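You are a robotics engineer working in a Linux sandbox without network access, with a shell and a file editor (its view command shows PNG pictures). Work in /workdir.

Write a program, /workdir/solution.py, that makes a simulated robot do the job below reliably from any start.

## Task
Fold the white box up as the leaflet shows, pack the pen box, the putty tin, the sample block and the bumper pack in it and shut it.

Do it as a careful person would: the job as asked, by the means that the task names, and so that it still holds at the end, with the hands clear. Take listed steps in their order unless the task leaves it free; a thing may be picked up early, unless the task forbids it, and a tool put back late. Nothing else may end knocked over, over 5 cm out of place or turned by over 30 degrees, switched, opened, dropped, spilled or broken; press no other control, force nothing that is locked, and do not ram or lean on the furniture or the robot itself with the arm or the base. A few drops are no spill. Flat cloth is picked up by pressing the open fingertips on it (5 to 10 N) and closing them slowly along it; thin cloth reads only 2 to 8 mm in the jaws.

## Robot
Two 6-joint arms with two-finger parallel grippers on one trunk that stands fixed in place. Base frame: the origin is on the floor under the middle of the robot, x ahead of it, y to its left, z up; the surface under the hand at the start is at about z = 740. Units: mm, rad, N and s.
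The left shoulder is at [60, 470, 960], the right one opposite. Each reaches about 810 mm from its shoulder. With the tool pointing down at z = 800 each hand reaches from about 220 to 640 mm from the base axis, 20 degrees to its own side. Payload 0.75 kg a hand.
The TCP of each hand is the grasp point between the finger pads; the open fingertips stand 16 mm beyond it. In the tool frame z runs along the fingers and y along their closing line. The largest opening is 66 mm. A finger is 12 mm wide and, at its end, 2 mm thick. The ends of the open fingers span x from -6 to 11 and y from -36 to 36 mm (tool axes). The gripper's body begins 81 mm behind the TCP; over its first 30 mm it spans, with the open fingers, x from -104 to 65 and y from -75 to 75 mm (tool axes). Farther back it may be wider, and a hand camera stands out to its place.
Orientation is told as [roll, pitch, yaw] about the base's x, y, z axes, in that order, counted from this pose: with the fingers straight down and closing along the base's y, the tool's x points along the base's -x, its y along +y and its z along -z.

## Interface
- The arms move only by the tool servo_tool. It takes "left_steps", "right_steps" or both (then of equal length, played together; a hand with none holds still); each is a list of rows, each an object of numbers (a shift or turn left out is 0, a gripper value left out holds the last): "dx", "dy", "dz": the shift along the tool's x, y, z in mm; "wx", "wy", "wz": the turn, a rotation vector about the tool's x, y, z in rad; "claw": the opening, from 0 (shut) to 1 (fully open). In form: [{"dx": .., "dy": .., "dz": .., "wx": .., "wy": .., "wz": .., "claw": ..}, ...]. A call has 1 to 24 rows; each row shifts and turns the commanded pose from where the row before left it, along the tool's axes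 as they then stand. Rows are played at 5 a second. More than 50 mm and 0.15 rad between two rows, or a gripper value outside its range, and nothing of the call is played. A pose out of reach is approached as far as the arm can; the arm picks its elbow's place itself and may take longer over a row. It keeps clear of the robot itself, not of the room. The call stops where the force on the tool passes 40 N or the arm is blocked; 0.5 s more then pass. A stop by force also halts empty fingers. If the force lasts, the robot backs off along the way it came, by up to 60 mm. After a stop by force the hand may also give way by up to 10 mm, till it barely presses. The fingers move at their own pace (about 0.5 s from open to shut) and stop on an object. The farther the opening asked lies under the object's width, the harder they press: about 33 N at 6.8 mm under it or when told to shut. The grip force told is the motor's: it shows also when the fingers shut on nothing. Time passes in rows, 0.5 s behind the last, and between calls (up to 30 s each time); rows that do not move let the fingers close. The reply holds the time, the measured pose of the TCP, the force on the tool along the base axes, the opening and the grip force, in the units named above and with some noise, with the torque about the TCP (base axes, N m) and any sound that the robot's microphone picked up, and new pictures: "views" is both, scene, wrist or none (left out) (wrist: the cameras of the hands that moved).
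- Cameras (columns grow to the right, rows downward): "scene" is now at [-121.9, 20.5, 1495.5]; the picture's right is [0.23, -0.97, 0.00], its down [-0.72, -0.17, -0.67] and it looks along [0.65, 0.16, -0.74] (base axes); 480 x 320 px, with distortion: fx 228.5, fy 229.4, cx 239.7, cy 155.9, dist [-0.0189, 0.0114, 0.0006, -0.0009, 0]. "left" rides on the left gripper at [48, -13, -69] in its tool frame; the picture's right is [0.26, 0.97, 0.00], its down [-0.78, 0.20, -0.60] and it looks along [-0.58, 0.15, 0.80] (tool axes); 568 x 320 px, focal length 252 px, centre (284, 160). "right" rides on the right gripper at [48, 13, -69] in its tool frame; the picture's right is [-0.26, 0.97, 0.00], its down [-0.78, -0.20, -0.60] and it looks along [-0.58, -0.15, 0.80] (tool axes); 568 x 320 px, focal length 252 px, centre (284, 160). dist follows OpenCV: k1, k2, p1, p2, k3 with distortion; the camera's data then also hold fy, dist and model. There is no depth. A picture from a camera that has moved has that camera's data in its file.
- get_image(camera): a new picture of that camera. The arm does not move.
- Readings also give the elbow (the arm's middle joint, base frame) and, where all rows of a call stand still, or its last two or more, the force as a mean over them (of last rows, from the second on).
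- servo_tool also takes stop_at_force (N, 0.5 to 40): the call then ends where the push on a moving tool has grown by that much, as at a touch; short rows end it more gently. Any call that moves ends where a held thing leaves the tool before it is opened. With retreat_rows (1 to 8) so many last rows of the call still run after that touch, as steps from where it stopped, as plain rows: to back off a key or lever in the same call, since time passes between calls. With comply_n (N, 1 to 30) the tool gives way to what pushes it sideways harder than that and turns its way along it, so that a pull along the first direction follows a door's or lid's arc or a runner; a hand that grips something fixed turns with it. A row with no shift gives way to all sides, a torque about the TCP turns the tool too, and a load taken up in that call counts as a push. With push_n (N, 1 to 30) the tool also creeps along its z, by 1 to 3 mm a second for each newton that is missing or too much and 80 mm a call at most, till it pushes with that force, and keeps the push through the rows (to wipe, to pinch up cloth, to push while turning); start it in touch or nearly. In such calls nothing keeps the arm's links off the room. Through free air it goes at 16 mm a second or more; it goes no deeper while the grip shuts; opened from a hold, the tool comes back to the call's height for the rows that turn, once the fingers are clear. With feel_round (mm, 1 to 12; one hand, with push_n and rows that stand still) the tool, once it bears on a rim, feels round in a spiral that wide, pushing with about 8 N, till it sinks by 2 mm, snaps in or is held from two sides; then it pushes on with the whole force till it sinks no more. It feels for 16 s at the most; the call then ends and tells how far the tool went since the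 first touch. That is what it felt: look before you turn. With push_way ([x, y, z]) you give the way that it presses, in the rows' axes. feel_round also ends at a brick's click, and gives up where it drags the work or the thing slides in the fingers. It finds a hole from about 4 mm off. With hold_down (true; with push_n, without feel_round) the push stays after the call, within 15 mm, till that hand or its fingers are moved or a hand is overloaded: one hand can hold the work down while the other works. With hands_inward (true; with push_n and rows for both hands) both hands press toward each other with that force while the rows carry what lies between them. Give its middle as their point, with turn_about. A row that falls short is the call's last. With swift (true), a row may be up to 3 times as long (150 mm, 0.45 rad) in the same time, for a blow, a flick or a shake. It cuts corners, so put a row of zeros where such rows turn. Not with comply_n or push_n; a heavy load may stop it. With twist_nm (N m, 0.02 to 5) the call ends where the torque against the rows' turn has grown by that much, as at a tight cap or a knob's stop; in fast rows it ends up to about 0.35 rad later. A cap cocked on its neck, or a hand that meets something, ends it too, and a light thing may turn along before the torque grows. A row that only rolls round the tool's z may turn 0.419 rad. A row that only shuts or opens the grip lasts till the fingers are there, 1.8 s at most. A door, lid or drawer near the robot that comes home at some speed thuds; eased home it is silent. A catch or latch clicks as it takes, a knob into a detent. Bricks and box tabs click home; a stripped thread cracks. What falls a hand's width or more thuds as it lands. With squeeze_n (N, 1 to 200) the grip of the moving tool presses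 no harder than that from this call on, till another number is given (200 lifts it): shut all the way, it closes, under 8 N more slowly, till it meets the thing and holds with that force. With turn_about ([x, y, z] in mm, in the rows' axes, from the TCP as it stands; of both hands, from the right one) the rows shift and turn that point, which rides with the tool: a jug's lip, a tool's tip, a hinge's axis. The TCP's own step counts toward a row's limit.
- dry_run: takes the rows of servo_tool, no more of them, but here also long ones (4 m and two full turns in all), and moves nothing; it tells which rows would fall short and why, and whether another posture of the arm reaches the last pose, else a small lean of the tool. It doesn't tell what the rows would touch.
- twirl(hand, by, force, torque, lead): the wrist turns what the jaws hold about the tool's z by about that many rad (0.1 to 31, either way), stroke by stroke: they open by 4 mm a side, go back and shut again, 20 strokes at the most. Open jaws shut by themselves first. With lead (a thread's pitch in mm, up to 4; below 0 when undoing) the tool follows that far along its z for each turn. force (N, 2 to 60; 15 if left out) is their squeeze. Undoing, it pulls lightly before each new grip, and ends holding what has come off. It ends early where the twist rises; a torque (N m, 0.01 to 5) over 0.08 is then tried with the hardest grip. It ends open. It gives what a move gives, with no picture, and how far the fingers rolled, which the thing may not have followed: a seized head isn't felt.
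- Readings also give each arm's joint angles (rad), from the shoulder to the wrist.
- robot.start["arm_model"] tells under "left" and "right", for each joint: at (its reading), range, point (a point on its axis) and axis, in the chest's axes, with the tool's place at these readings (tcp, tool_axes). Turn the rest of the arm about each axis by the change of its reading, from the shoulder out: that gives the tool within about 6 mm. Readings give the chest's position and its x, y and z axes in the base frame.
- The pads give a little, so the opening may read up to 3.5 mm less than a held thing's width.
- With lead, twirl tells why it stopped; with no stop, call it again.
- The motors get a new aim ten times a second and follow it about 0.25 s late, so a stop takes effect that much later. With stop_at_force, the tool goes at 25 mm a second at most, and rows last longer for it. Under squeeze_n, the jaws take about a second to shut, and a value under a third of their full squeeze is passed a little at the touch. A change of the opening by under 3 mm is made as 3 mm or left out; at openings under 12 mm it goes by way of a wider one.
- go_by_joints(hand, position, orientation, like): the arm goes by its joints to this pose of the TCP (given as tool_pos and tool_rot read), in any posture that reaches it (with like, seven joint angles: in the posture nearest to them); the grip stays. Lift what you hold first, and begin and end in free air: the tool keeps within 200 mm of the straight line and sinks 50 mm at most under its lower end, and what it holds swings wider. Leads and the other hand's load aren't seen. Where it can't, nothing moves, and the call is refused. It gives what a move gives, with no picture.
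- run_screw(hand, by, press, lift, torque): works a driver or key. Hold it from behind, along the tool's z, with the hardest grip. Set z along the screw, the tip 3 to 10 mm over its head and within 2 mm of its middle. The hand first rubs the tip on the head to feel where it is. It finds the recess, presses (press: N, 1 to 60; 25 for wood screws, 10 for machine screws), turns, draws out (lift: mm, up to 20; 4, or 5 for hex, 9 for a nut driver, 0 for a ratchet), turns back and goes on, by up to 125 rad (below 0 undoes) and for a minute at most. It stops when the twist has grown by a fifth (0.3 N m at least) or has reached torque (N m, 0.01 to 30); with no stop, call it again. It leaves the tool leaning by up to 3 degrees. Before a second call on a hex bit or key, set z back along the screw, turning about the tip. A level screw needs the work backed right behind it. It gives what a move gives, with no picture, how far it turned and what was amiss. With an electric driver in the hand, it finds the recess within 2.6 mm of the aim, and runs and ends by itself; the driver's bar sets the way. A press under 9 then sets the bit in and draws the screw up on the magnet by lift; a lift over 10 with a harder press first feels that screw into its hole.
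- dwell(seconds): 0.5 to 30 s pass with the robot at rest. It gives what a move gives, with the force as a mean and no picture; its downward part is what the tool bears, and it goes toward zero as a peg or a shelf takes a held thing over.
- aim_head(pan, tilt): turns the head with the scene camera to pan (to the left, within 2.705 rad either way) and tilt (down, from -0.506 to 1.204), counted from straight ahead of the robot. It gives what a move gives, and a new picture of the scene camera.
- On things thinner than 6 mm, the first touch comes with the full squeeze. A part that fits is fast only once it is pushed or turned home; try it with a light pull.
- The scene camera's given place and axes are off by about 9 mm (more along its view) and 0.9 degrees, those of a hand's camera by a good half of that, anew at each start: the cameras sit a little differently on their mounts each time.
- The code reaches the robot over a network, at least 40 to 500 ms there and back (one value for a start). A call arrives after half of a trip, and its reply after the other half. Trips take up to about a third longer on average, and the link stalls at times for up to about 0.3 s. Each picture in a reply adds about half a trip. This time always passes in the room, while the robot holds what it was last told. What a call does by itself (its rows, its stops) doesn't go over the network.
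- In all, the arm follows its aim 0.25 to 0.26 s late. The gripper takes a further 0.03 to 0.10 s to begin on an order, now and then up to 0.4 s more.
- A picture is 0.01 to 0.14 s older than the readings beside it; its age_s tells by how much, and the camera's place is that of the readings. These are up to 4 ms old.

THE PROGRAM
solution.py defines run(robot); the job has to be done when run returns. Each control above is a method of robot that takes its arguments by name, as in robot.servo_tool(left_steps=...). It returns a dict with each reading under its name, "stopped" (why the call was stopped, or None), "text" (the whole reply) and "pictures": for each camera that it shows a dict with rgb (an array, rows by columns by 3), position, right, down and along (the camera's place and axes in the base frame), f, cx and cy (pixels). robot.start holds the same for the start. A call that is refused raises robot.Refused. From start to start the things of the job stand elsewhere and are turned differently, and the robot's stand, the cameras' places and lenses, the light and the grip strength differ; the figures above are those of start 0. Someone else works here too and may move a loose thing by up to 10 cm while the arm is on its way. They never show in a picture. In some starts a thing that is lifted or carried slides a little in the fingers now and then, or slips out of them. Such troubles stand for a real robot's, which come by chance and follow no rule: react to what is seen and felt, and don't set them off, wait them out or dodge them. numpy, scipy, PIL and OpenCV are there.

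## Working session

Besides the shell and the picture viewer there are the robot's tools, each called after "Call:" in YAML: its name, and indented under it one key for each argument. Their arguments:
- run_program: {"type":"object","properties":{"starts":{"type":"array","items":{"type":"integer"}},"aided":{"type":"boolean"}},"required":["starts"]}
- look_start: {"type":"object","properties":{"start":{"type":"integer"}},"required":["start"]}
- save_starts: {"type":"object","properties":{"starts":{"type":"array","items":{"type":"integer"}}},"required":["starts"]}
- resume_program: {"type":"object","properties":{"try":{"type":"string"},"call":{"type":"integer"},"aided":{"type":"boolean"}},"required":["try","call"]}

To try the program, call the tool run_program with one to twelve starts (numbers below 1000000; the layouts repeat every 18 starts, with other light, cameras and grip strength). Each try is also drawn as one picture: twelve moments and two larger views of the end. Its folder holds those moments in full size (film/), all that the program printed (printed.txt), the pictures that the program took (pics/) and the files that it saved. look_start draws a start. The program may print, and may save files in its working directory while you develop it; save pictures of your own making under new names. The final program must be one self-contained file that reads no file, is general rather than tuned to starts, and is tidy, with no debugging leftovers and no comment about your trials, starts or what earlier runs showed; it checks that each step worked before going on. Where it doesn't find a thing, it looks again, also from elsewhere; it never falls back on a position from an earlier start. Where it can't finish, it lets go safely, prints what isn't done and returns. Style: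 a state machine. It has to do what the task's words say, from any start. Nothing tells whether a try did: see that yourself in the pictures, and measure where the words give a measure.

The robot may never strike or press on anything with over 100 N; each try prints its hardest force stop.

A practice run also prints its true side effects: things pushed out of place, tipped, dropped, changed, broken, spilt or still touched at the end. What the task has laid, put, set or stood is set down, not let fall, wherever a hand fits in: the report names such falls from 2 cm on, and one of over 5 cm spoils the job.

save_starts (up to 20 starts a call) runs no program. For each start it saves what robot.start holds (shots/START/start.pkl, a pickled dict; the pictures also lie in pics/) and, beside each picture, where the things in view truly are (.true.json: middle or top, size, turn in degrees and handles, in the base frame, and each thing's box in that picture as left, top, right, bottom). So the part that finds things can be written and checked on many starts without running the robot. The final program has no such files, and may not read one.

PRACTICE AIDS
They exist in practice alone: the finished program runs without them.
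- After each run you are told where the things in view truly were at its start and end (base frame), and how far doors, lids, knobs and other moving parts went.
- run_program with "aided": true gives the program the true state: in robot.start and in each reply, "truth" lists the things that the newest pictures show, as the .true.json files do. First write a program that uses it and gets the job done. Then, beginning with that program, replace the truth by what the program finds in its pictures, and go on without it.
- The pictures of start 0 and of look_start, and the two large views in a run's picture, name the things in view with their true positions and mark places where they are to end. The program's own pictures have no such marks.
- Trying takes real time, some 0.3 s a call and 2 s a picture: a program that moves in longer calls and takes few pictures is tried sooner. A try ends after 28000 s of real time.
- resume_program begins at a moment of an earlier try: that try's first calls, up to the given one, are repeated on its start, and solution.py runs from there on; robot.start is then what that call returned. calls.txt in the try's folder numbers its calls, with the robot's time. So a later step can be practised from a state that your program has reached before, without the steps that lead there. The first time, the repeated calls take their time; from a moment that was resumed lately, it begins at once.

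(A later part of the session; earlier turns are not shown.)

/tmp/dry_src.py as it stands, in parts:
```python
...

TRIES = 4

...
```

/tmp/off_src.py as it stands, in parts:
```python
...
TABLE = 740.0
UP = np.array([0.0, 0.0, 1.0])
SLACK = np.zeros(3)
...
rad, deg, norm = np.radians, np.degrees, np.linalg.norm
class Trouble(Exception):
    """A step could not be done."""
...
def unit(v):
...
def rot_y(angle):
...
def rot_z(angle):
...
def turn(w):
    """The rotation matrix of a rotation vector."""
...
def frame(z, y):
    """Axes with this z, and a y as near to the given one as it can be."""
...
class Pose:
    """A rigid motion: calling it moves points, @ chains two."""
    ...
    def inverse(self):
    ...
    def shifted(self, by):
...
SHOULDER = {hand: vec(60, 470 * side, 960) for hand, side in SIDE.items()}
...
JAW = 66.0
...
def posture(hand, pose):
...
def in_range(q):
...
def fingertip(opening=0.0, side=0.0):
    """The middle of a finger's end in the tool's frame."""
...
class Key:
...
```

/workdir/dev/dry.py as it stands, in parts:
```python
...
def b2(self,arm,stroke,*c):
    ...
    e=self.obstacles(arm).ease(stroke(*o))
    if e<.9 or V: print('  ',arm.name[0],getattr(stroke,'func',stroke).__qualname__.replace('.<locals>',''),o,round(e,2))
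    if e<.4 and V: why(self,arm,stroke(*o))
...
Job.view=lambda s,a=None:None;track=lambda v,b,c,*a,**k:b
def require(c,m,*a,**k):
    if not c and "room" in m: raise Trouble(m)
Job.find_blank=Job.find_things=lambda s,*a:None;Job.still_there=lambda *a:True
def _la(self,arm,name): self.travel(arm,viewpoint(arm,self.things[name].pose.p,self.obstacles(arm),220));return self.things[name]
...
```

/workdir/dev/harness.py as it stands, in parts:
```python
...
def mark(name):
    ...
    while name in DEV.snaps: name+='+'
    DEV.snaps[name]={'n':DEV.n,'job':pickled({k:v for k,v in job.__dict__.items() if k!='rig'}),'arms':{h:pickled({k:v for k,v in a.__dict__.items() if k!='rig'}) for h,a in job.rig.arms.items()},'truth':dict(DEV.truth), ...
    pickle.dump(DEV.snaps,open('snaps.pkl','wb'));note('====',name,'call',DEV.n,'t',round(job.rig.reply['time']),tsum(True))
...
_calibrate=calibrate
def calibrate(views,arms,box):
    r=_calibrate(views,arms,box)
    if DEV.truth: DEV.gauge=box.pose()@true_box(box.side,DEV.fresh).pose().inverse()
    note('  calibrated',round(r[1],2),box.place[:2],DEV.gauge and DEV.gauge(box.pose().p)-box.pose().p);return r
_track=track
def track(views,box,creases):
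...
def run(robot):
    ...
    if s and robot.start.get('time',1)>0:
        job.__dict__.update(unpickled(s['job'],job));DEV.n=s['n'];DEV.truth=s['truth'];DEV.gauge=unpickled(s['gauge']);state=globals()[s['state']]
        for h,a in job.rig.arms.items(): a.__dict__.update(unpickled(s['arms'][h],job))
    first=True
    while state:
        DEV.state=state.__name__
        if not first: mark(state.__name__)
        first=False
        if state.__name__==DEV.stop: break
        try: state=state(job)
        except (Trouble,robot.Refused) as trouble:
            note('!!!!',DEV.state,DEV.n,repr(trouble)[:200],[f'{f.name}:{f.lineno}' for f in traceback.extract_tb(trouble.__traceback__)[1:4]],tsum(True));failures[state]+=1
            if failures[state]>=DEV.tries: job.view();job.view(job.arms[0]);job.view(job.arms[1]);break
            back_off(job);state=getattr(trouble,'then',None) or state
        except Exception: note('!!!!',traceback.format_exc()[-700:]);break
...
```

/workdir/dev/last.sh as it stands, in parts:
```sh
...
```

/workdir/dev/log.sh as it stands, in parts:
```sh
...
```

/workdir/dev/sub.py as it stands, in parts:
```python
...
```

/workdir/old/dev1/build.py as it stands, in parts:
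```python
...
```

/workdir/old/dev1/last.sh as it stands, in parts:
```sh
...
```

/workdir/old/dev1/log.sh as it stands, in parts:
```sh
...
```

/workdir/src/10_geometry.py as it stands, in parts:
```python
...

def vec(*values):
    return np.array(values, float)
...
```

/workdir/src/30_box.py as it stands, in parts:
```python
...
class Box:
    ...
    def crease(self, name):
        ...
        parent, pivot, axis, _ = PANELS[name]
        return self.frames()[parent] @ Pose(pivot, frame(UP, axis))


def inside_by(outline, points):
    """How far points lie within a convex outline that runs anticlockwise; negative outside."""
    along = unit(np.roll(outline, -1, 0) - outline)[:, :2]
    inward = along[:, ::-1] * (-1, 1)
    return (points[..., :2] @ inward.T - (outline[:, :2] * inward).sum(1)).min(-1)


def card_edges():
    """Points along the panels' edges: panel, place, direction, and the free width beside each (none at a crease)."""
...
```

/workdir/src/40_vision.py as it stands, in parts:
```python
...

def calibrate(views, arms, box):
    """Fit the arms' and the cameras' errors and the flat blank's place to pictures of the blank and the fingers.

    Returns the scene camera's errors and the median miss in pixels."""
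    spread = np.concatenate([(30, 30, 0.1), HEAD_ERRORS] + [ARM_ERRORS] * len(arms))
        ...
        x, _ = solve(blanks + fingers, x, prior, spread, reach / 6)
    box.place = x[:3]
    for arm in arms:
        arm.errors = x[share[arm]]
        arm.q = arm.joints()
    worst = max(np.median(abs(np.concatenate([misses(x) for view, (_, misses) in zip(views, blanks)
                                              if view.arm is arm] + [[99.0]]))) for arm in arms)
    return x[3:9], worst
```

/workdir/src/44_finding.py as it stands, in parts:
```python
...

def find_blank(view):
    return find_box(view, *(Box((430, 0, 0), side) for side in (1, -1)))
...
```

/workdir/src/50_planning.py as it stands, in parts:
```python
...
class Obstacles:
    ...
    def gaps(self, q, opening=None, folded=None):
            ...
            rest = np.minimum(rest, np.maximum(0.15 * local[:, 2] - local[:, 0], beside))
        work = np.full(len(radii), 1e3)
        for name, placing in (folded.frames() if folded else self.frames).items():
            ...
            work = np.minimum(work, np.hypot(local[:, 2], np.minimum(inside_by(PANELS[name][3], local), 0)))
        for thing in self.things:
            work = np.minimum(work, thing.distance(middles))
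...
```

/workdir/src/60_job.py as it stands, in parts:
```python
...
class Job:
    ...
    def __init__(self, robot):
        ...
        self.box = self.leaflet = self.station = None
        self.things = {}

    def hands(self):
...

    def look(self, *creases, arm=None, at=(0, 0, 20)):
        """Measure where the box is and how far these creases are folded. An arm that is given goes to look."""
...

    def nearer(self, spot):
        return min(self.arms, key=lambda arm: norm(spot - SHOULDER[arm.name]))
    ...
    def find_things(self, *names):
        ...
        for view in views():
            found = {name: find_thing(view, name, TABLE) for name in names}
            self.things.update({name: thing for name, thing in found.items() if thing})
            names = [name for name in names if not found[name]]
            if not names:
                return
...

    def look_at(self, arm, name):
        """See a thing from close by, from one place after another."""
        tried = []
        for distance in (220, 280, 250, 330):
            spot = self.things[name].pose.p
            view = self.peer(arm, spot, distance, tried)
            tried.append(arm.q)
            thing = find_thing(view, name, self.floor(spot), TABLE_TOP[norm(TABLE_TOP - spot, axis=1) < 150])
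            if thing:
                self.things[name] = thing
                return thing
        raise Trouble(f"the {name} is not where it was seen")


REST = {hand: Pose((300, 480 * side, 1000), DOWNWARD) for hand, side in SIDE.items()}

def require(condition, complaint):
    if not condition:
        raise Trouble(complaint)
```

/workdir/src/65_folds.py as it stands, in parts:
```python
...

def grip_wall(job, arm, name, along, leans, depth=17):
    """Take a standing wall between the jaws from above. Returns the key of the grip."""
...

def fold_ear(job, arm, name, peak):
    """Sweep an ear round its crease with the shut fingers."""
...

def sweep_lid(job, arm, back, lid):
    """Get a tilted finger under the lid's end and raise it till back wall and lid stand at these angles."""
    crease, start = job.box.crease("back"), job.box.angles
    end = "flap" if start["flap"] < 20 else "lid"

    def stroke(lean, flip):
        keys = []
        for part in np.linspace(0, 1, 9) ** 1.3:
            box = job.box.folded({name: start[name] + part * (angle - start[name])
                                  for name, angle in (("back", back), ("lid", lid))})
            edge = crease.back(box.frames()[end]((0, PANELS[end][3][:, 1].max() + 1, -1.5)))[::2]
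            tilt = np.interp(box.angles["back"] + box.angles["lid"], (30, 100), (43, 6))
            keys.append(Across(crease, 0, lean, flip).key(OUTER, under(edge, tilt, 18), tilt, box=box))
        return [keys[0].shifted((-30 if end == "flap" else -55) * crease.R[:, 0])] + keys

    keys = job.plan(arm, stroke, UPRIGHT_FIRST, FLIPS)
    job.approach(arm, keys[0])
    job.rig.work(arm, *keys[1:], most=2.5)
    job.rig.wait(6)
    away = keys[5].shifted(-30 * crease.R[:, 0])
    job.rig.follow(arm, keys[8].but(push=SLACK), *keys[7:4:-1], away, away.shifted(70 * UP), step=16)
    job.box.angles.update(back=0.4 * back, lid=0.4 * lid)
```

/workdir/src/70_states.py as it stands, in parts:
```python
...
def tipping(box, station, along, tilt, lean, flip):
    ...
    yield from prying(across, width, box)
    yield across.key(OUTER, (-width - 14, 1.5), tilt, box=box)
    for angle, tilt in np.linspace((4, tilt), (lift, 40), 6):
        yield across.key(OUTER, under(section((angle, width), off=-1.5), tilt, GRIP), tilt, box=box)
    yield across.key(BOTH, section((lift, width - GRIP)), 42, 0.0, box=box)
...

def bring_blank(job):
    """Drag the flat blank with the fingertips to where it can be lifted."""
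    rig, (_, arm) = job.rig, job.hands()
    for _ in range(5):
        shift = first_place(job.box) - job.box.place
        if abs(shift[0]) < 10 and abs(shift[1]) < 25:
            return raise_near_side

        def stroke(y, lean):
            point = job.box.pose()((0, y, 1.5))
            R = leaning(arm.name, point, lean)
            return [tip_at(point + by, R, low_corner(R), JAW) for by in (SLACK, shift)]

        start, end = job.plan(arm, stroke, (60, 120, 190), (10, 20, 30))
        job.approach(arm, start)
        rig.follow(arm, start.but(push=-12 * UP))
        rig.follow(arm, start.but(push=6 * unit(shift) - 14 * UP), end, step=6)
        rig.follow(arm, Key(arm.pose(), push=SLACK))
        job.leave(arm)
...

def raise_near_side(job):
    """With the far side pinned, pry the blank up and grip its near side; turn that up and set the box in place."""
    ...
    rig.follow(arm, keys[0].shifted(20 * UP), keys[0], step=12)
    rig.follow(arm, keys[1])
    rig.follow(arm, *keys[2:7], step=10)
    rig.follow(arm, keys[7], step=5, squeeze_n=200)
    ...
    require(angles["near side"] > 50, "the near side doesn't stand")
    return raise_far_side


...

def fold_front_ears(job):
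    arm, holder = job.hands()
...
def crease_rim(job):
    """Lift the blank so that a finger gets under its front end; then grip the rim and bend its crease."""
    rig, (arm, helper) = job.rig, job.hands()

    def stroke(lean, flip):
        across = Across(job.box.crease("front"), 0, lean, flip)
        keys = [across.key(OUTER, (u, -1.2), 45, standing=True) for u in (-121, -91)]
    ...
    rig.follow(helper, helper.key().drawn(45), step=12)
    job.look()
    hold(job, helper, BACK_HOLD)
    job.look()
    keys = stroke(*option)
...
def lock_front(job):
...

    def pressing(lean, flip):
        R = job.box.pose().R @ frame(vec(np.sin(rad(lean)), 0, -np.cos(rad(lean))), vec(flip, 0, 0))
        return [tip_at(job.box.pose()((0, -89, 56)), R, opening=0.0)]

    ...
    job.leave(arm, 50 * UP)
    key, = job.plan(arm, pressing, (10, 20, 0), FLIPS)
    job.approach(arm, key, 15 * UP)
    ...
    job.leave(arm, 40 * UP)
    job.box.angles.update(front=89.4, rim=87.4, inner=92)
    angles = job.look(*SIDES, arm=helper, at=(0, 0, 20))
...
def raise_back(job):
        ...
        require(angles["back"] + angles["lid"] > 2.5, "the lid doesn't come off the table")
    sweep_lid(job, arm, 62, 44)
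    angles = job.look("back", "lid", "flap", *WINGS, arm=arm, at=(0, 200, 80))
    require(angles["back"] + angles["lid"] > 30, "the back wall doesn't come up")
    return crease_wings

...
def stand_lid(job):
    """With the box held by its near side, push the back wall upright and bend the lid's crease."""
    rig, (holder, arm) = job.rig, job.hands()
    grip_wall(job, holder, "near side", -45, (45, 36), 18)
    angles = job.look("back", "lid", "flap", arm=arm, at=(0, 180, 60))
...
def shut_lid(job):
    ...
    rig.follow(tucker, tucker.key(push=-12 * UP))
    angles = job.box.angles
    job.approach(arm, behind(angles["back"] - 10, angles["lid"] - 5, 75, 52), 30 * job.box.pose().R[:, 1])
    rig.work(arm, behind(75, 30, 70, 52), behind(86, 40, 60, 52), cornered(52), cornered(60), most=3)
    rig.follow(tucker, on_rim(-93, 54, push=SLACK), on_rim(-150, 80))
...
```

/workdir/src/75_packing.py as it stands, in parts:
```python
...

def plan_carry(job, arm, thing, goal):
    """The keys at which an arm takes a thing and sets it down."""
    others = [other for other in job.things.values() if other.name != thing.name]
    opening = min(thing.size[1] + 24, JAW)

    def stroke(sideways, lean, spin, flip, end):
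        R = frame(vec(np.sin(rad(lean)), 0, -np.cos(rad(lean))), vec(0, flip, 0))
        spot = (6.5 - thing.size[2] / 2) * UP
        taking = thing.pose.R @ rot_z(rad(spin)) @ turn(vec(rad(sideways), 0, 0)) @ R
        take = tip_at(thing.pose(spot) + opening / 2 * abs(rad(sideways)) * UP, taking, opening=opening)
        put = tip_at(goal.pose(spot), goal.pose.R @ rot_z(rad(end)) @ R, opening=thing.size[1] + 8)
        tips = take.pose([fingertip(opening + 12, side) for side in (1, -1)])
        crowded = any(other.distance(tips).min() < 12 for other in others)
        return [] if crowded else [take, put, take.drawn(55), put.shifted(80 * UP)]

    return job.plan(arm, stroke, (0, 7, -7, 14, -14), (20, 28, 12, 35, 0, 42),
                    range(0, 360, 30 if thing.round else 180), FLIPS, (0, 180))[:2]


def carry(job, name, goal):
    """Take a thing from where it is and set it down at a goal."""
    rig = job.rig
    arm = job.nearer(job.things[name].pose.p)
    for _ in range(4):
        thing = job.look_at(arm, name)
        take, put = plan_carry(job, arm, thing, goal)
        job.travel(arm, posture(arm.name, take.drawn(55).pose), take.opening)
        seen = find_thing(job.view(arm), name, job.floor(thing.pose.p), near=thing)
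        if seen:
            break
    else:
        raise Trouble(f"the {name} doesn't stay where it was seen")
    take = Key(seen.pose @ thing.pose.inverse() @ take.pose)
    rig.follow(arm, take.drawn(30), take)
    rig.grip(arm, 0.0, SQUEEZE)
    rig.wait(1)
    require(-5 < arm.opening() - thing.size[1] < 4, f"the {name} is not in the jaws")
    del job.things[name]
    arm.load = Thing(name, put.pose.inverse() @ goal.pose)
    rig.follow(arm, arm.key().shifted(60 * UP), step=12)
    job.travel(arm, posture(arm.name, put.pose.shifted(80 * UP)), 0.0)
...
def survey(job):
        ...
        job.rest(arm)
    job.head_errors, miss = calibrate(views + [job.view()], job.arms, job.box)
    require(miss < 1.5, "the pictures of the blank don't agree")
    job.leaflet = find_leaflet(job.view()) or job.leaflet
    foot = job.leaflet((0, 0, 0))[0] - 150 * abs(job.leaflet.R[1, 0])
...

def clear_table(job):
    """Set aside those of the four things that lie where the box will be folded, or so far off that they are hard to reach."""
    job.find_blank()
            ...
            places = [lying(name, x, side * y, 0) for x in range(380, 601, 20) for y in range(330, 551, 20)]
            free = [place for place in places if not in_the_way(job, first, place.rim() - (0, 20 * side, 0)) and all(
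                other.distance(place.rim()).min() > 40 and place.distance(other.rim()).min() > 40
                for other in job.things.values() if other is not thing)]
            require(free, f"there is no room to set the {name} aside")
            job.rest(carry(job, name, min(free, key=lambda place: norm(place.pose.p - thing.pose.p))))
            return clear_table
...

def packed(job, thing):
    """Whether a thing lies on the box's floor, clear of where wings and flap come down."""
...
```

```bash
cd /workdir; grep -h "heard" runs/100_*/log.txt runs/098*/log.txt | cut -c1-200 | head -12; for r in 25 27; do bash dev/log.sh 100_start$r raise_back crease_wings | head -32; done
```

```text
 287 R2 1,-94,19 e1,-1,0 P0,0,-16 F1,2,21 o9 g16  heard: click, click inner=100
 305 R2 1,-95,20 e1,-2,1 P0,0,-16 F3,2,20 o9 g20  heard: click, click rim=80 inner=100
 281 R2 1,-95,20 e1,-2,1 P0,0,-16 F1,1,19 o9 g18  heard: click, click rim=80 inner=100
 288 R4 0,-91,50 e0,-2,-2 P0,0,-24 F2,3,22 o0 g26  heard: click, click fs=89 rim=89 inner=90
 302 R4 -1,-91,49 e-1,-2,-3 P0,0,-24 F0,2,28 o0 g25  heard: click, click fs=89 rim=90 inner=89
/workdir/runs/100_start25
==== raise_back call 327 t 665 ns=89 fs=89 nfe=90 ffe=90 nbe=99 fbe=101 front=89 rim=91 inner=88 B=(411,-13,y0,t0)
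 328 L8 -15,287,183 e0,0,1 F3,-3,0 o66 g0 
 look s71 e-0.3,2.9,0.1 
 best l raise_back.<lambda> (0, 1) 1.0
 332 L16 -1,341,27 e-1,-1,1 F3,-1,-2 o66 g0 
 333 L3 -1,341,9 e-1,-1,0 F0,0,1 o66 g0 
 334 L1 -4,342,4 e-4,0,-3 P0,0,-6 F0,0,4 o66 g0 
 335 L4 -3,340,4 e-3,7,-1 P0,-7,-8 F-4,12,21 o66 g0 
 336 L10 -2,338,103 e1,-1,1 F0,-1,1 o66 g0 [r F1,0,28] lid=3 flap=1 B=(411,-14,y0,t0)
 337 L6 -17,301,183 e1,0,0 F-4,1,0 o66 g0 
 look s72 e-0.3,1.7,0.0 
 best l sweep_lid.stroke (20, 1) 1.0
 341 L16 -1,364,48 e-1,-1,-1 F1,0,0 o66 g0 
 342 L4 1,365,25 e1,0,1 F-5,2,6 o66 g0 
 343 L3 5,365,25 e5,30,1 P0,0,-1 F-2,0,3 o65 g0 STOP stopped in row 3 (left hand): the force on the tool passed its limit at 48 N (the rea [r F-2,-2,6] 
!!!! raise_back 343 Stopped('stopped in row 3 (left hand): the force on the tool passed its limit at 48 N (the readings are from after the stop); the commanded pose is no
/workdir/runs/100_start27
==== raise_back call 319 t 620 ns=89 fs=89 nfe=90 ffe=90 nbe=99 fbe=96 front=89 rim=90 inner=89 B=(401,-13,y-2,t0)
 320 L8 -15,288,183 e0,1,1 F3,-3,0 o66 g0 
 look s74 e0.6,2.3,0.1 
 best l raise_back.<lambda> (0, 1) 1.0
 324 L16 -1,343,25 e-1,1,0 F2,-1,-2 o66 g0 
 325 L3 0,344,8 e0,2,1 F1,0,0 o66 g0 
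 326 L1 -5,345,2 e-5,3,-3 P0,0,-6 F0,0,1 o66 g0 
 327 L4 -3,334,2 e-3,0,-1 P0,-7,-8 F-2,6,11 o66 g0 
 328 L10 -3,332,100 e0,0,0 F-1,-1,1 o66 g0 [r F3,3,27] lid=3 flap=1 B=(401,-14,y-2,t0)
 329 L6 -17,299,182 e1,-1,-1 F-3,1,0 o66 g0 
 look s72 e0.0,1.6,0.6 
 best l sweep_lid.stroke (10, 1) 1.0
 333 L12 0,361,56 e0,0,0 F1,-1,2 o66 g0 
 334 L4 1,362,32 e1,0,1 F-2,0,1 o66 g0 
 335 L3 0,336,30 e0,5,0 P0,0,-1 F1,0,-1 o66 g0 lid=4
 336 L3 -1,327,59 e-1,0,-1 P1,-2,-2 F2,0,-2 o66 g0 lid=10
 337 L4 -1,315,102 e-1,-1,0 P0,-1,0 F0,1,-4 o66 g0 lid=16
 338 L5 1,292,146 e1,-1,-1 P0,-1,1 F0,1,-3 o66 g0 back=12 lid=22
 339 L5 0,259,186 e0,1,-1 P-1,1,2 F1,0,-3 o66 g0 back=21 lid=26 flap=2
 340 L5 1,211,221 e1,-1,0 P-1,1,2 F-3,3,-1 o66 g1 back=31 lid=30
 341 L6 0,155,244 e0,0,0 P-2,1,2 F-3,4,-1 o66 g0 back=42 lid=34
 342 L6 -1,90,253 e-1,0,0 P-1,1,2 F-3,4,-2 o66 g0 back=55 lid=35
 343 L6 0,22,247 e0,-1,2 P-1,0,1 F-4,7,-2 o66 g0 back=71
 344 dwell back=72
 345 L22 1,288,215 e1,0,0 F1,0,-2 o66 g0 back=30 lid=15
 346 L3 1,288,258 e1,0,0 F1,-1,-1 o66 g0 
 347 L8 -69,296,206 e0,0,-1 F3,0,-1 o66 g0 
 look s91 e-0.1,2.6,0.4 
==== crease_wings call 351 t 674 ns=89 fs=89 nfe=90 ffe=90 nbe=99 fbe=96 front=89 rim=90 inner=89 back=30 lid=15 flap=2 B=(401,-14,y-2,t0)
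```

```bash
cd /workdir; for r in 25 26 27; do bash dev/log.sh 100_start$r crease_rim roll_front | grep -E "look|B=" | sed -E 's/.*(B=\([^)]*\)).*/\1/' | tr '\n' ' '; echo; done; for r in 25 26 27; do bash dev/log.sh 100_start$r raise_near raise_far | grep -A11 "tipping" | tail -9; done
export OMP_NUM_THREADS=1; cat > /tmp/lost.py <<'E'
exec(open('/workdir/dev/trk.py').read())
for c in cases(['100_start27'])[::2]:
    V=[as_view(d) for d in c[3]]
    print(c[2],[(round(s),round(norm(b.place[:2]-c[6].place[:2]))) for d in ((0,0,0),(8,8,.03),(-15,15,0),(30,-20,.05),(-50,60,.2)) for s,b in [track(V,c[5].moved(c[6].place+d),c[4])]])
E
python3 /tmp/lost.py
```

```text
B=(414,-15,y0,t0) B=(411,-13,y0,t11) B=(412,-14,y0,t12) B=(412,-15,y0,t12) B=(413,-13,y0,t4) B=(413,-13,y0,t1)  look s80 e0.2,-0.2,0.1  B=(413,-14,y0,t0)  look s64 e-1.8,0.4,-0.1   look s95 e-1.7,0.2,0.1  B=(413,-14,y0,t0) 
B=(403,-16,y0,t0) B=(405,-16,y0,t0) B=(402,-15,y0,t11) B=(403,-15,y0,t11) B=(403,-16,y0,t11) B=(404,-11,y0,t4) B=(404,-11,y0,t1)  look s79 e3.3,-4.8,-0.1  B=(404,-11,y0,t0)  look s52 e1.1,-1.6,-0.2  B=(405,-9,y1,t0) B=(406,-9,y1,t0) B=(405,-10,y1,t0) B=(404,-10,y0,t0)  look s89 e1.9,-2.3,-0.1  B=(404,-10,y0,t0) 
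B=(405,-22,y-2,t0) B=(406,-22,y-2,t0) B=(403,-20,y-2,t11) B=(405,-19,y-2,t4) B=(405,-19,y-2,t1)  look s85 e1.3,-0.8,0.4  B=(405,-19,y-2,t0)  look s59 e-0.3,0.5,-0.0   look s103 e-0.1,0.4,0.0  B=(405,-19,y-2,t0) 
 107 R1 -115,7,4 e-1,2,-1 P0,0,-6 F0,0,10 o66 g0 
 108 R4 -106,4,4 e-1,-1,0 P7,0,-8 F-8,-2,11 o66 g0 
 109 R10 -108,7,106 e-3,3,-1 F3,6,-1 o66 g0 [l F3,-2,25] fs=3 front=1 back=1 B=(457,23,y4,t3)
 110 R13 -128,1,23 e0,1,2 F-1,-2,1 o66 g0 
 111 R4 -105,1,21 e-2,1,0 F-3,-5,2 o66 g0 
 112 R20 -45,2,163 e-6,2,-6 F-3,-2,-7 o66 g0 ns=10 fs=40 front=3 back=13 B=(479,24,y4,t40)
 113 R7 -70,4,143 e-7,4,-6 F3,8,0 o2 g24 ns=8
 114 R4 -70,4,143 e-7,4,-6 F4,8,0 o2 g24 
 116 L11 111,-5,80 e0,-1,0 F0,0,-1 o0 g17 ns=10 fs=21 front=1 back=4 B=(483,25,y4,t37)
 122 R1 -118,3,3 e-4,-2,-2 P0,0,-6 F-2,-3,11 o66 g0 
 123 R4 -106,1,2 e0,-4,0 P7,0,-8 F-6,0,13 o66 g0 
 124 R10 -107,3,104 e-2,2,-1 F3,5,-1 o66 g0 fs=2 B=(439,15,y6,t2)
 125 R10 -126,3,18 e0,3,1 F1,0,2 o66 g0 
 126 R3 -106,0,15 e-3,0,-2 F-3,-4,2 o66 g0 
 127 R20 -45,3,164 e-6,3,-5 F-2,-1,-4 o66 g0 ns=4 fs=41 front=3 back=13 B=(462,18,y6,t41)
 128 R7 -64,3,147 e-1,3,-2 F3,9,0 o2 g30 ns=5 fs=42 B=(463,18,y6,t42)
 129 R4 -64,3,146 e-1,3,-3 F5,8,0 o2 g30 
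 131 L11 109,-6,81 e-1,-1,1 F-1,0,-1 o0 g24 ns=8 fs=23 front=1 back=4 B=(467,18,y6,t39)
 96 R1 -115,-26,3 e-1,-1,-1 P0,0,-6 F2,2,8 o66 g0 
 97 R4 -106,-29,3 e0,-4,0 P7,0,-8 F-5,0,10 o66 g0 B=(432,8,y9,t0)
 98 R10 -105,-28,105 e0,1,0 F4,4,-1 o66 g0 [l F2,-4,23] fs=4 front=1 back=1 B=(431,8,y9,t4)
 99 R10 -125,-28,19 e0,2,2 F1,-2,2 o66 g0 
 100 R3 -103,-29,16 e0,1,-1 F-3,-3,1 o66 g0 
 101 R20 -44,-28,164 e-5,2,-5 F-2,0,-4 o66 g0 ns=4 fs=41 front=3 back=14 B=(454,11,y9,t42)
 102 R7 -65,-28,147 e-2,2,-2 F4,6,0 o2 g31 ns=6 fs=42 B=(455,11,y9,t43)
 103 R4 -65,-28,147 e-2,2,-2 F4,6,0 o2 g31 B=(454,11,y9,t42)
 105 L11 118,-32,79 e6,3,-1 F1,0,-2 o0 g24 ns=8 fs=24 front=1 back=4 B=(459,12,y9,t39)
raise_near_side1 [(82, 1), (79, 1), (76, 2), (-36, 48), (-40, 73)]
raise_far_side1 [(85, 2), (83, 2), (81, 3), (72, 2), (-27, 81)]
fold_front_ears1 [(107, 1), (103, 1), (100, 1), (-12, 34), (-41, 76)]
crease_rim2 [(59, 0), (57, 1), (54, 2), (-9, 14), (-29, 78)]
roll_front1 [(91, 0), (95, 1), (86, 1), (-24, 29), (-29, 77)]
lock_front1 [(96, 3), (93, 3), (92, 3), (36, 31), (-38, 75)]
fold_back_ears1 [(83, 3), (80, 4), (68, 4), (66, 3), (-18, 75)]
raise_back1 [(73, 2), (70, 3), (67, 3), (3, 24), (-23, 91)]
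raise_back3 [(90, 2), (88, 3), (85, 3), (64, 2), (3, 83)]
crease_wings2 [(81, 2), (77, 2), (76, 2), (-18, 27), (-24, 68)]
fold_wings1 [(88, 2), (87, 2), (84, 3), (-14, 38), (-33, 83)]
fold_wings3 [(115, 1), (73, 3), (111, 2), (47, 18), (-35, 73)]
stand_lid1 [(96, 1), (81, 3), (88, 1), (29, 13), (-29, 71)]
shut_lid1 [(92, 1), (89, 2), (85, 2), (38, 30), (-7, 87)]
inspect1 [(198, 2), (195, 2), (192, 2), (47, 36), (-30, 72)]
```

```bash
cd /workdir; rm -rf /tmp/src_bak2; cp -r src /tmp/src_bak2; cd dev; python3 - <<'E'
from sub import sub
sub('30_','''        return self.frames()[parent] @ Pose(pivot, frame(UP, axis))
''','''        return self.frames()[parent] @ Pose(pivot, frame(UP, axis))


def card_distance(frames, points):
    """How far points are from the nearest panel."""
    least = np.full(len(points), 1e3)
    for name, placing in frames.items():
        local = placing.back(points)
        least = np.minimum(least, np.hypot(local[:, 2], np.minimum(inside_by(PANELS[name][3], local), 0)))
    return least
''')
sub('50_',('        work = np.full(len(radii), 1e3)','        for thing in self.things'),'''        work = card_distance(folded.frames() if folded else self.frames, middles)
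''')
sub('40_',('    box.place = x[:3]\n',None),'''    for arm in arms:
        misses = np.hstack([block[1](x) for view, block in zip(views, blanks) if view.arm is arm] + [99.0])
        require(np.median(abs(misses)) < 1.5, "the pictures of the blank don't agree")
    for arm in arms:
        arm.errors = x[share[arm]]
        arm.q = arm.joints()
    return x[3:9], box.moved(x[:3])
''',"Returns the scene camera's errors and the median miss in pixels.","Sets the arms' errors, and returns the scene camera's errors and the blank.")
sub('10_','''def vec(*values):''','''def require(condition, complaint):
    if not condition:
        raise Trouble(complaint)


def vec(*values):''')
sub('60_',('\n\ndef require',None),'',
'''        self.things = {}
''','''        self.things = {}         # the things whose places are known
        self.mistaken = set()    # those that were not where the scene camera seemed to show them
        self.packed = set()
''',
('    def look(self','    def find_blank'),'''    def face(self, arm, at):
        """Bring a hand's camera over a point of the box."""
        self.release(arm)
        self.travel(arm, viewpoint(arm, self.box.pose()(at), self.obstacles(arm), 270))

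    def look(self, *creases, arm=None, at=(0, 0, 20), shapes=({},)):
        """Measure where the box is and how far these creases are folded. An arm that is given goes to look."""
        if arm:
            self.face(arm, at)
        views = [self.view(each) for each in [None] + self.arms]
        score, box = max((track(views, self.box.folded(shape), creases) for shape in shapes), key=lambda fit: fit[0])
        require(score > 10, "the box is not where it was")
        self.box = box
        return box.angles

''',
'''    def nearer(self''','''    def clearance(self, points, name):
        """How far points are, at the least, from the box's standing panels and from the things but this one."""
        standing = {panel: placing for panel, placing in self.box.frames().items() if placing.R[2, 2] < 0.99}
        others = [thing.distance(points) for thing in self.things.values() if thing.name != name]
        return np.min([card_distance(standing, points)] + others)

    def nearer(self''',
'''            found = {name: find_thing(view, name, TABLE) for name in names}
            self.things.update({name: thing for name, thing in found.items() if thing})
            names = [name for name in names if not found[name]]
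''','''            found = {name: find_thing(view, name, TABLE) for name in names if view.arm or name not in self.mistaken}
            self.things.update({name: thing for name, thing in found.items() if thing})
            names = [name for name in names if not found.get(name)]
''',
('    def look_at(','\n\nREST'),'''    def look_at(self, arm, name):
        """See a thing from close by, from one place after another."""
        spot, tried = self.things[name].pose.p, []
        for distance in (220, 280, 250, 330):
            view = self.peer(arm, spot, distance, tried)
            tried.append(arm.q)
            thing = find_thing(view, name, self.floor(spot), TABLE_TOP[norm(TABLE_TOP - spot, axis=1) < 150])
            if thing:
                self.things[name] = thing
                return thing
        del self.things[name]
        self.mistaken.add(name)
        raise Trouble(f"the {name} is not where it was seen")
''')
sub('65_','''def grip_wall(''','''def drag(job, arm, points, shift, force, opening):
    """Bear down on one of these points with the fingertips and slide what lies under them."""
    def stroke(point, lean, roll):
        R = leaning(arm.name, point, lean, roll=roll)
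        return [tip_at(point + by, R, low_corner(R), opening) for by in (SLACK, shift, 25 * UP)]

    start, end, _ = job.plan(arm, stroke, points, (10, 20, 30, 40, 48, 54), (0,) if opening else (0, 90, -90))
    job.approach(arm, start)
    job.rig.follow(arm, start.but(push=-0.85 * force * UP))
    job.rig.follow(arm, start.but(push=force * (0.43 * unit(shift) - UP)), end, step=6)
    job.rig.follow(arm, Key(arm.pose(), push=SLACK))
    job.leave(arm)


def grip_wall(''',
'''def fold_ear(''','''def scoop(job, arm, beside, beneath):
    """Feel for the table beside a raised edge, then slide the fingertip under the edge just clear of the table."""
    job.rig.follow(arm, beside.but(push=-8 * UP))
    clear = (3 - arm.lag()[2]) * UP
    job.rig.follow(arm, beside.shifted(clear).but(push=SLACK), beneath.shifted(clear))


def hook_side(job, arm, name):
    """Hook a finger behind a side that stands a little off the table, and fold it well over."""
    crease, s = job.box.crease(name), np.sign(PANELS[name][1][0])

    def stroke(tilt, lean, flip):
        across, keys = Across(crease, 35 * s, lean * s, flip), []
        for angle in np.linspace(job.box.angles[name], 119, 10):
            tip = under(section((angle, WALL), off=-1.5), min(tilt, 85 - angle), 17)
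            push = crease.R @ rot_y(rad(angle)) @ (3 * max(np.cos(rad(angle)), 0), 0, 3.5)
            keys.append(across.key(OUTER, tip, min(tilt, 105 - angle), standing=True, push=push))
        return [keys[0].shifted(-14 * crease.R[:, 0])] + keys

    keys = job.plan(arm, stroke, (15, 8, 0), (-28, -36, -43), FLIPS)
    job.approach(arm, keys[0])
    job.rig.follow(arm, *keys[1:])
    job.rig.wait(7)
    away = keys[-6].shifted(crease.R @ (-8, 0, 35))
    job.rig.follow(arm, *(key.but(push=SLACK) for key in (keys[-3], keys[-6], away)), step=12)
    job.box.angles[name] = 68


def fold_ear(''',
('def sweep_lid',None),'''def sweep_lid(job, arm, back, lid):
    """Get a tilted finger under the lid's end and raise it till back wall and lid stand at these angles."""
    crease, start = job.box.crease("back"), job.box.angles
    end = "flap" if start["flap"] < 20 else "lid"

    def stroke(lean, flip):
        keys = []
        for part in np.linspace(0, 1, 9) ** 1.3:
            box = job.box.folded({name: start[name] + part * (angle - start[name])
                                  for name, angle in (("back", back), ("lid", lid))})
            edge = crease.back(box.frames()[end]((0, PANELS[end][3][:, 1].max() + 1, -1.5)))[::2]
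            tilt = np.interp(box.angles["back"] + box.angles["lid"], (30, 100), (43, 6))
            tip = under(edge, tilt, 18) if part else (edge[0] + 8, max(edge[1] - 18, -1.2))
            keys.append(Across(crease, 0, lean, flip).key(OUTER, tip, tilt, standing=not part, box=box))
        return [keys[0].shifted((-30 if end == "flap" else -52) * crease.R[:, 0])] + keys

    keys = job.plan(arm, stroke, UPRIGHT_FIRST, FLIPS)
    job.approach(arm, keys[0])
    scoop(job, arm, *keys[:2])
    job.rig.follow(arm, keys[2], step=12)
    job.rig.work(arm, *keys[3:], most=2.5)
    job.rig.wait(6)
    away = keys[5].shifted(-30 * crease.R[:, 0])
    job.rig.follow(arm, keys[8].but(push=SLACK), *keys[7:4:-1], away, away.shifted(70 * UP), step=16)
    job.box.angles.update(back=0.4 * back, lid=0.4 * lid)


def fetch_box(job):
    """If the box has left its station, slide it back by its near side."""
    off = job.station - job.box.place
    if job.box.angles["near side"] > 50 and (norm(off[:2]) > 30 or abs(off[2]) > rad(8)):
        arm, other = job.hands()
        job.rest(other)
        key = grip_wall(job, arm, "near side", 0, UPRIGHT_FIRST)
        move, job.box = job.box.moved(job.station).pose() @ job.box.pose().inverse(), job.box.moved(job.station)
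        job.rig.follow(arm, Key(move @ key.pose).shifted(2 * UP))
        job.rig.grip(arm, 24)
        job.rig.follow(arm, arm.key().drawn(50), step=25)
        job.look(arm=arm)
''')
sub('70_',
'''    yield across.key(OUTER, (-width - 14, 1.5), tilt, box=box)
    for angle, tilt in np.linspace((4, tilt), (lift, 40), 6):
''','''    yield from (across.key(OUTER, (inward - width, -1.2), tilt, standing=True, box=box) for inward in (-16, 9))
    for angle, tilt in np.linspace((4, tilt), (lift, 40), 6)[1:]:
''',
('def bring_blank','def raise_near_side'),'''def bring_blank(job):
    """Drag the flat blank with the fingertips to where it can be lifted."""
    if job.box.angles["near side"] > 12:
        return stand_sides
    _, arm = job.hands()
    for _ in range(5):
        job.rest(job.other(arm))
        job.rest(arm)
        job.find_blank()
        shift = first_place(job.box) - job.box.place
        if abs(shift[0]) < 10 and abs(shift[1]) < 25:
            return raise_near_side
        drag(job, arm, [job.box.pose()((0, y, 1.5)) for y in (60, 120, 190)], shift, 14, JAW)
        job.box = job.box.moved(job.box.place + shift)
    raise Trouble("the blank doesn't slide")


''',
'''    rig.follow(arm, keys[1])
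    rig.follow(arm, *keys[2:7], step=10)''','''    scoop(job, arm, *keys[:2])
    rig.follow(arm, *keys[2:7], step=10)''',
('    return raise_far_side\n','def fold_front_ears'),'''    return stand_sides


def stand_sides(job):
    """Fold up the sides that don't stand yet; lifting the blank has left the far one a little off the table."""
    arm, holder = job.hands()
    for name in SIDES:
        if job.box.angles[name] <= 50:
            hold(job, holder, BACK_HOLD)
            job.look(name, arm=arm, at=0.75 * PANELS[name][1] + (0, -60, 10))
            hook_side(job, arm, name)
            angles = job.look(*SIDES, arm=arm, at=(0, -100, 20))
            require(angles[name] > 50, f"the {name} doesn't stand")
            fetch_box(job)
    return fold_front_ears


''',
'''    rig, (arm, helper) = job.rig, job.hands()

    def stroke(lean, flip):
        across = Across(job.box.crease("front"), 0, lean, flip)''','''    if job.box.angles["rim"] + job.box.angles["inner"] > 40:
        return roll_front
    rig, (arm, helper) = job.rig, job.hands()

    def stroke(lean, flip):
        across = Across(job.box.crease("front"), 0, lean, flip)''',
'''    job.look()
    hold(job, helper, BACK_HOLD)
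''','''    hold(job, helper, BACK_HOLD)
''',
'''    rig, (arm, helper) = job.rig, job.hands()

    def clamping''','''    if job.box.angles["front"] > 80 and job.box.angles["rim"] + job.box.angles["inner"] > 165:
        return lock_front
    rig, (arm, helper) = job.rig, job.hands()

    def clamping''',
'''    def pressing(lean, flip):''','''    def pressing(x, lean, flip):''','(0, -89, 56)','(x, -89, 56)',
('    key, = job.plan(arm, pressing','    job.box.angles.update(front=89.4'),'''    for x in (0, -40, 40):
        key, = job.plan(arm, pressing, (x,), (10, 20, 0), FLIPS)
        job.approach(arm, key, 15 * UP)
        rig.follow(arm, *(key.but(push=-force * UP).shifted(-4 * UP) for force in (6, 12, 18, 24)))
        rig.press(arm, 27)
        job.leave(arm, 40 * UP)
        if rig.clicks >= 2:
            break
''',
'''    sweep_lid(job, arm, 62, 44)
    angles = job.look("back", "lid", "flap", *WINGS, arm=arm, at=(0, 200, 80))
    require(angles["back"] + angles["lid"] > 30, "the back wall doesn't come up")
''','''    if angles["back"] + angles["lid"] <= 30:
        sweep_lid(job, arm, 62, 44)
        angles = job.look("back", "lid", "flap", *WINGS, arm=arm, at=(0, 200, 80))
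        require(angles["back"] + angles["lid"] > 30, "the back wall doesn't come up")
''',
'''    rig, (holder, arm) = job.rig, job.hands()
    grip_wall(job, holder, "near side", -45''','''    if job.box.angles["back"] > 40:
        return shut_lid
    rig, (holder, arm) = job.rig, job.hands()
    grip_wall(job, holder, "near side", -45''',
'''    angles = job.box.angles
    job.approach(arm, behind(angles["back"] - 10, angles["lid"] - 5, 75, 52), 30 * job.box.pose().R[:, 1])
''','''    back, lid = min(job.box.angles["back"], 70), min(job.box.angles["lid"], 32)
    job.approach(arm, behind(back - 10, lid - 5, 75, 52), 30 * job.box.pose().R[:, 1])
''')
sub('75_',('def plan_carry','    take = Key(seen'),'''def plan_carry(job, arm, thing, goal):
    """The keys at which an arm takes a thing and sets it down, or None if it can't."""
    opening = min(thing.size[1] + 24, JAW)

    def stroke(sideways, lean, spin, flip, end):
        R = frame(vec(np.sin(rad(lean)), 0, -np.cos(rad(lean))), vec(0, flip, 0))
        spot = (6.5 - thing.size[2] / 2) * UP
        taking = thing.pose.R @ rot_z(rad(spin)) @ turn(vec(rad(sideways), 0, 0)) @ R
        take = tip_at(thing.pose(spot) + opening / 2 * abs(rad(sideways)) * UP, taking, opening=opening)
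        put = tip_at(goal.pose(spot), goal.pose.R @ rot_z(rad(end)) @ R, opening=thing.size[1] + 8)
        tips = take.pose([fingertip(opening + 12, side) for side in (1, -1)])
        return [take, put, take.drawn(55), put.shifted(80 * UP)] if job.clearance(tips, thing.name) > 12 else []

    _, option = job.obstacles(arm).easiest(stroke, (
        (0, 7, -7, 14, -14), (20, 28, 12, 35, 0, 42), range(0, 360, 30 if thing.round else 180), FLIPS, (0, 180)))
    return option and stroke(*option)[:2]


def draw_out(job, arm, thing):
    """Drag a thing that can't be gripped where it lies to where it is easier to reach and has more room."""
    spine = thing.balls()[:, :3]

    def merit(shift):
        room = [min(job.clearance(spine + part * shift, thing.name), 70) for part in (0.25, 0.5, 0.75, 1)]
        return min(room) + room[-1] - abs(norm((thing.pose.p + shift - SHOULDER[arm.name])[:2]) - 430)

    shift = max((rot_z(rad(way)) @ (far, 0, 0) for way in range(0, 360, 15) for far in (35, 80)), key=merit)
    drag(job, arm, [spine[np.argmax(spine @ shift)] + thing.size[2] / 2 * UP], shift, 7, 0.0)
    job.things[thing.name] = Thing(thing.name, thing.pose.shifted(shift))


def carry(job, name, goal):
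    """Take a thing from where it is and set it down at a goal. Returns the arm that did it."""
    rig = job.rig
    for _ in range(5):
        arm = job.nearer(job.things[name].pose.p)
        thing = job.look_at(arm, name)
        keys = plan_carry(job, arm, thing, goal)
        if not keys:
            draw_out(job, arm, thing)
            continue
        take, put = keys
        job.travel(arm, posture(arm.name, take.drawn(55).pose), take.opening)
        seen = find_thing(job.view(arm), name, job.floor(thing.pose.p), near=thing)
        if seen:
            break
    else:
        raise Trouble(f"the {name} can't be got at")
''',
'''    job.head_errors, miss = calibrate(views + [job.view()], job.arms, job.box)
    require(miss < 1.5, "the pictures of the blank don't agree")
''','''    job.head_errors, job.box = calibrate(views + [job.view()], job.arms, job.box)
''',
'''            require(free, f"there is no room to set the {name} aside")
''','''            require(free, f"there is no room to set the {name} aside")
''',
('            free = [place','            require(free'),'''            free = [place for place in places
                    if apart(job, place, 40) and not in_the_way(job, first, place.rim() - (0, 20 * side, 0))]
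''',
'''def clear_table(job):
    """Set aside those of the four things that lie where the box will be folded, or so far off that they are hard to reach."""''',
'''def apart(job, thing, gap):
    """Whether a thing would lie at least so far from the others."""
    return all(min(other.distance(thing.rim()).min(), thing.distance(other.rim()).min(),
                   thing.distance(other.balls()[:, :3]).min() - other.size[1] / 2) > gap
               for other in job.things.values() if other.name != thing.name)


def clear_table(job):
    """Set aside those of the four things that lie where the box will be folded, or are hard to reach."""''',
('def packed',None),'''def lies_in_box(job, thing, margin=79):
    """Whether a thing lies on the box's floor, clear of where wings and flap come down."""
    return bool((abs(job.box.pose().back(thing.rim())[:, :2]) < margin).all())


def slot_for(job, name):
    """The free place in the box that is nearest to a thing's own."""
    x, y, yaw = SLOTS[name]
    for gap in (7, 2):
        for dx, dy, turned in sorted(itertools.product(range(-96, 97, 8), range(-128, 129, 4), (0, 90)), key=norm):
            middle = job.box.pose()((x + dx, (y + dy) * job.box.side, 0))
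            slot = lying(name, *middle[:2], job.box.place[2] + rad(yaw + turned), TABLE + 3)
            if lies_in_box(job, slot, 75) and apart(job, slot, gap):
                return slot
    raise Trouble(f"there is no room in the box for the {name}")


def pack(job):
    front, back = job.hands()
    job.rest(front)
    job.look(arm=back, at=(0, 20, 20))
    job.rest(back)
    names = [name for name in SLOTS if name not in job.packed]
    job.find_things(*names)
    for name in names:
        arm = carry(job, name, slot_for(job, name))
        require(lies_in_box(job, job.look_at(arm, name)), f"the {name} doesn't lie in the box")
        job.packed.add(name)
    return stand_lid
''')
sub('80_',('TRIES = 4',None),'''TRIES = 5
FRONT, LID = ("front", "rim", "inner"), ("back", "lid")
SHAPES = {FRONT: ((0, 0, 0), (15, 63, 0), (60, 65, 10), (70, 70, 55), (89, 80, 99)),
          LID: ((2, 2), (28, 14), (48, 25), (65, 45), (88, 55), (89, 90))}

# For each state: its part of the job, the creases that it may leave at any angle if it fails, and where to go on then.
Step = collections.namedtuple("Step", "part creases again")
STEPS = {
    survey: Step("finding the box", None, survey),
    clear_table: Step("making room", None, clear_table),
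    bring_blank: Step("bringing the blank within reach", None, bring_blank),
    raise_near_side: Step("lifting the blank", SIDES, bring_blank),
    stand_sides: Step("standing the sides up", SIDES, stand_sides),
    fold_front_ears: Step("folding the front ears", SIDES + FRONT_EARS, stand_sides),
    crease_rim: Step("creasing the rim", SIDES + FRONT_EARS + FRONT, stand_sides),
    roll_front: Step("rolling the front wall over the ears", SIDES + FRONT, roll_front),
    lock_front: Step("locking its tabs", SIDES + FRONT, roll_front),
    fold_back_ears: Step("folding the back ears", BACK_EARS, fold_back_ears),
    raise_back: Step("raising the back wall", LID, raise_back),
    crease_wings: Step("creasing wings and flap", LID + WINGS + ("flap",), raise_back),
    fold_wings: Step("folding the wings in", LID + WINGS, fold_wings),
    pack: Step("packing", (), pack),
    stand_lid: Step("standing the lid up", LID, stand_lid),
    shut_lid: Step("shutting the lid", LID + ("flap",), stand_lid),
    inspect: Step("seeing that it stays shut", LID + ("flap",), stand_lid),
}


def back_off(job):
    """Let go of everything and bring both hands clear."""
    rig = job.rig
    for arm in sorted(job.arms, key=lambda arm: bool(arm.holding)):
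        with contextlib.suppress(Trouble, rig.robot.Refused):
            arm.holding = arm.load = None
            rig.follow(arm, Key(arm.pose(), push=SLACK))
            if job.obstacles(arm, arm.jaws).room(arm.q) < 10:
                rig.grip(arm, min(arm.opening() + 14, JAW))
                rig.follow(arm, arm.key().drawn(35), arm.key().drawn(50).shifted(35 * UP))
    for arm in job.arms:
        with contextlib.suppress(Trouble, rig.robot.Refused):
            job.rest(arm)
            rig.anchor(arm, REST[arm.name])


def take_stock(job, creases):
    """Find the box anew, see how these creases stand, and bring it back to its station."""
    shapes = [{}] + [dict(zip(row, shape)) for row in SHAPES if row[0] in creases for shape in SHAPES[row]]
    job.box.angles["base"] = 0
    found = find_box(job.view(), *map(job.box.folded, shapes))
    require(found, "the box is not to be seen")
    job.box = job.box.moved(found.place)
    front, back = job.hands()
    job.face(front, (0, -110, 50))
    job.look(*creases, arm=back, at=(0, 170, 110), shapes=shapes)
    fetch_box(job)
    for arm in job.arms:
        job.rest(arm)


def run(robot):
    """Each state does one step, checks it and returns the next. After a failure the robot takes stock and goes on."""
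    job, state, unknown, failures = Job(robot), survey, None, collections.Counter()
    while state:
        try:
            if unknown is not None:
                take_stock(job, unknown)
            state, unknown = state(job), None
        except (Trouble, robot.Refused) as trouble:
            back_off(job)
            failures[state] += 1
            if failures[state] == TRIES:
                left = [step.part for step in STEPS.values()][list(STEPS).index(state):]
                print(f"Stopped, because {trouble}. Not done: {', '.join(left)}.")
                return
            print(f"Trouble with {STEPS[state].part}: {trouble}. Trying again.")
            _, unknown, state = STEPS[state]
    print("The box is folded, packed and shut.")
''')
sub('harness',('def calibrate(','_track=track'),'''def calibrate(views,arms,box):
    r=_calibrate(views,arms,box);box=r[1]
    if DEV.truth: DEV.gauge=box.pose()@true_box(box.side,DEV.fresh).pose().inverse()
    note('  calibrated',box.place[:2],DEV.gauge and DEV.gauge(box.pose().p)-box.pose().p);return r
''',"state=globals()[s['state']]","state=globals()[s['state'].replace('raise_far_side','stand_sides')];job.rig.clicks=s.get('clicks',0)",
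"{'n':DEV.n,'job'","{'n':DEV.n,'clicks':job.rig.clicks,'job'",
"    first=True\n","    first=True;unknown=None\n",
"        try: state=state(job)\n","""        try:
            if unknown is not None: take_stock(job,unknown)
            state,unknown=state(job),None
""","        if not first: mark(state.__name__)","        if not first and unknown is None: mark(state.__name__)",
"state=getattr(trouble,'then',None) or state","_,unknown,state=STEPS[state]",
".replace('.<locals>',''),o,",".replace('.<locals>',''),[x for x in o if np.isscalar(x)],")
E
cd ..; cat dev/dry.py | head -30; python3 dev/build.py -r 100_start26 pack "DEV.tries=4" "DEV.stop='stand_lid'"
```

```text
# kinematic dry run of the whole program: dry.py layout [x y]
import os,sys,glob,pickle,json
os.chdir('/tmp')
src=''.join(open(f).read() for f in sorted(glob.glob('/workdir/src/*.py')));open('/tmp/dry_src.py','w').write(src)
exec(compile(src,'/tmp/dry_src.py','exec'))
np.set_printoptions(precision=1,suppress=True,linewidth=200,legacy='1.25')
class Fake:
    Refused=KeyError
    def __init__(s,r): s.start=r
n=int(sys.argv[1]);T=[0,0];truth={}
for f in glob.glob(f'/workdir/shots/{n}/pics/*.true.json'):
    j=json.load(open(f))
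    for t in j if isinstance(j,list) else j['things']: truth[t['name']]=t
def call(self,control,**kw):
    r=dict(self.reply);r['stopped']=None;r['text']='heard: click, click';T[1]+=1
    T[0]+=kw.get('seconds',0.8)+0.2*max([len(v) for k,v in kw.items() if k.endswith('_steps')]+[0]);r['time']=T[0]
    for h,a in self.arms.items():
        for row in kw.get(h+'_steps',[]):
            if norm([row[k] for k in('dx','dy','dz')])>50 or norm([row[k] for k in('wx','wy','wz')])>.15: import traceback;print('ROW TOO LONG',kw[h+'_steps'].index(row),[f'{f.name}:{f.lineno}' for f in traceback.extract_stack()[1:-1]])
        r[h+'_joint angles']=np.insert(a.q,2,0);r[h+'_ft_force']=-a.push;r[h+'_opening']=a.jaws
    self.reply=r;return r
Rig.call=call
def why(job,arm,keys):
    o=job.obstacles(arm)
    for k in keys:
        q=posture(arm.name,k.pose)
        if q is None: print('  far');continue
        t,b,r=o.gaps(q,k.opening,k.box)
        if o.ease([k])<.6: print('    ',k.pose.p.round(),deg(q).round(),in_range(q),'table %.0f box %.0f(%d) rest %.0f(%d)'%(t[FINGERS:].min(),b[FINGERS:].min(),b[FINGERS:].argmin(),r.min(),r.argmin()-FINGERS))
_b=Job.best
resume /workdir/runs/100_start26 call 471
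```

```bash
cd /workdir/dev; python3 - <<'E'
from sub import sub
sub('60_','''        """Go to a posture through free air."""
''','''        """Go to a posture through free air."""
        require(in_range(q), f"the {arm.name} hand can't reach")
''')
E
cd ..; python3 dev/build.py -r 100_start26 pack "DEV.tries=4" "DEV.stop='stand_lid'"
```

```text
resume /workdir/runs/100_start26 call 471
```

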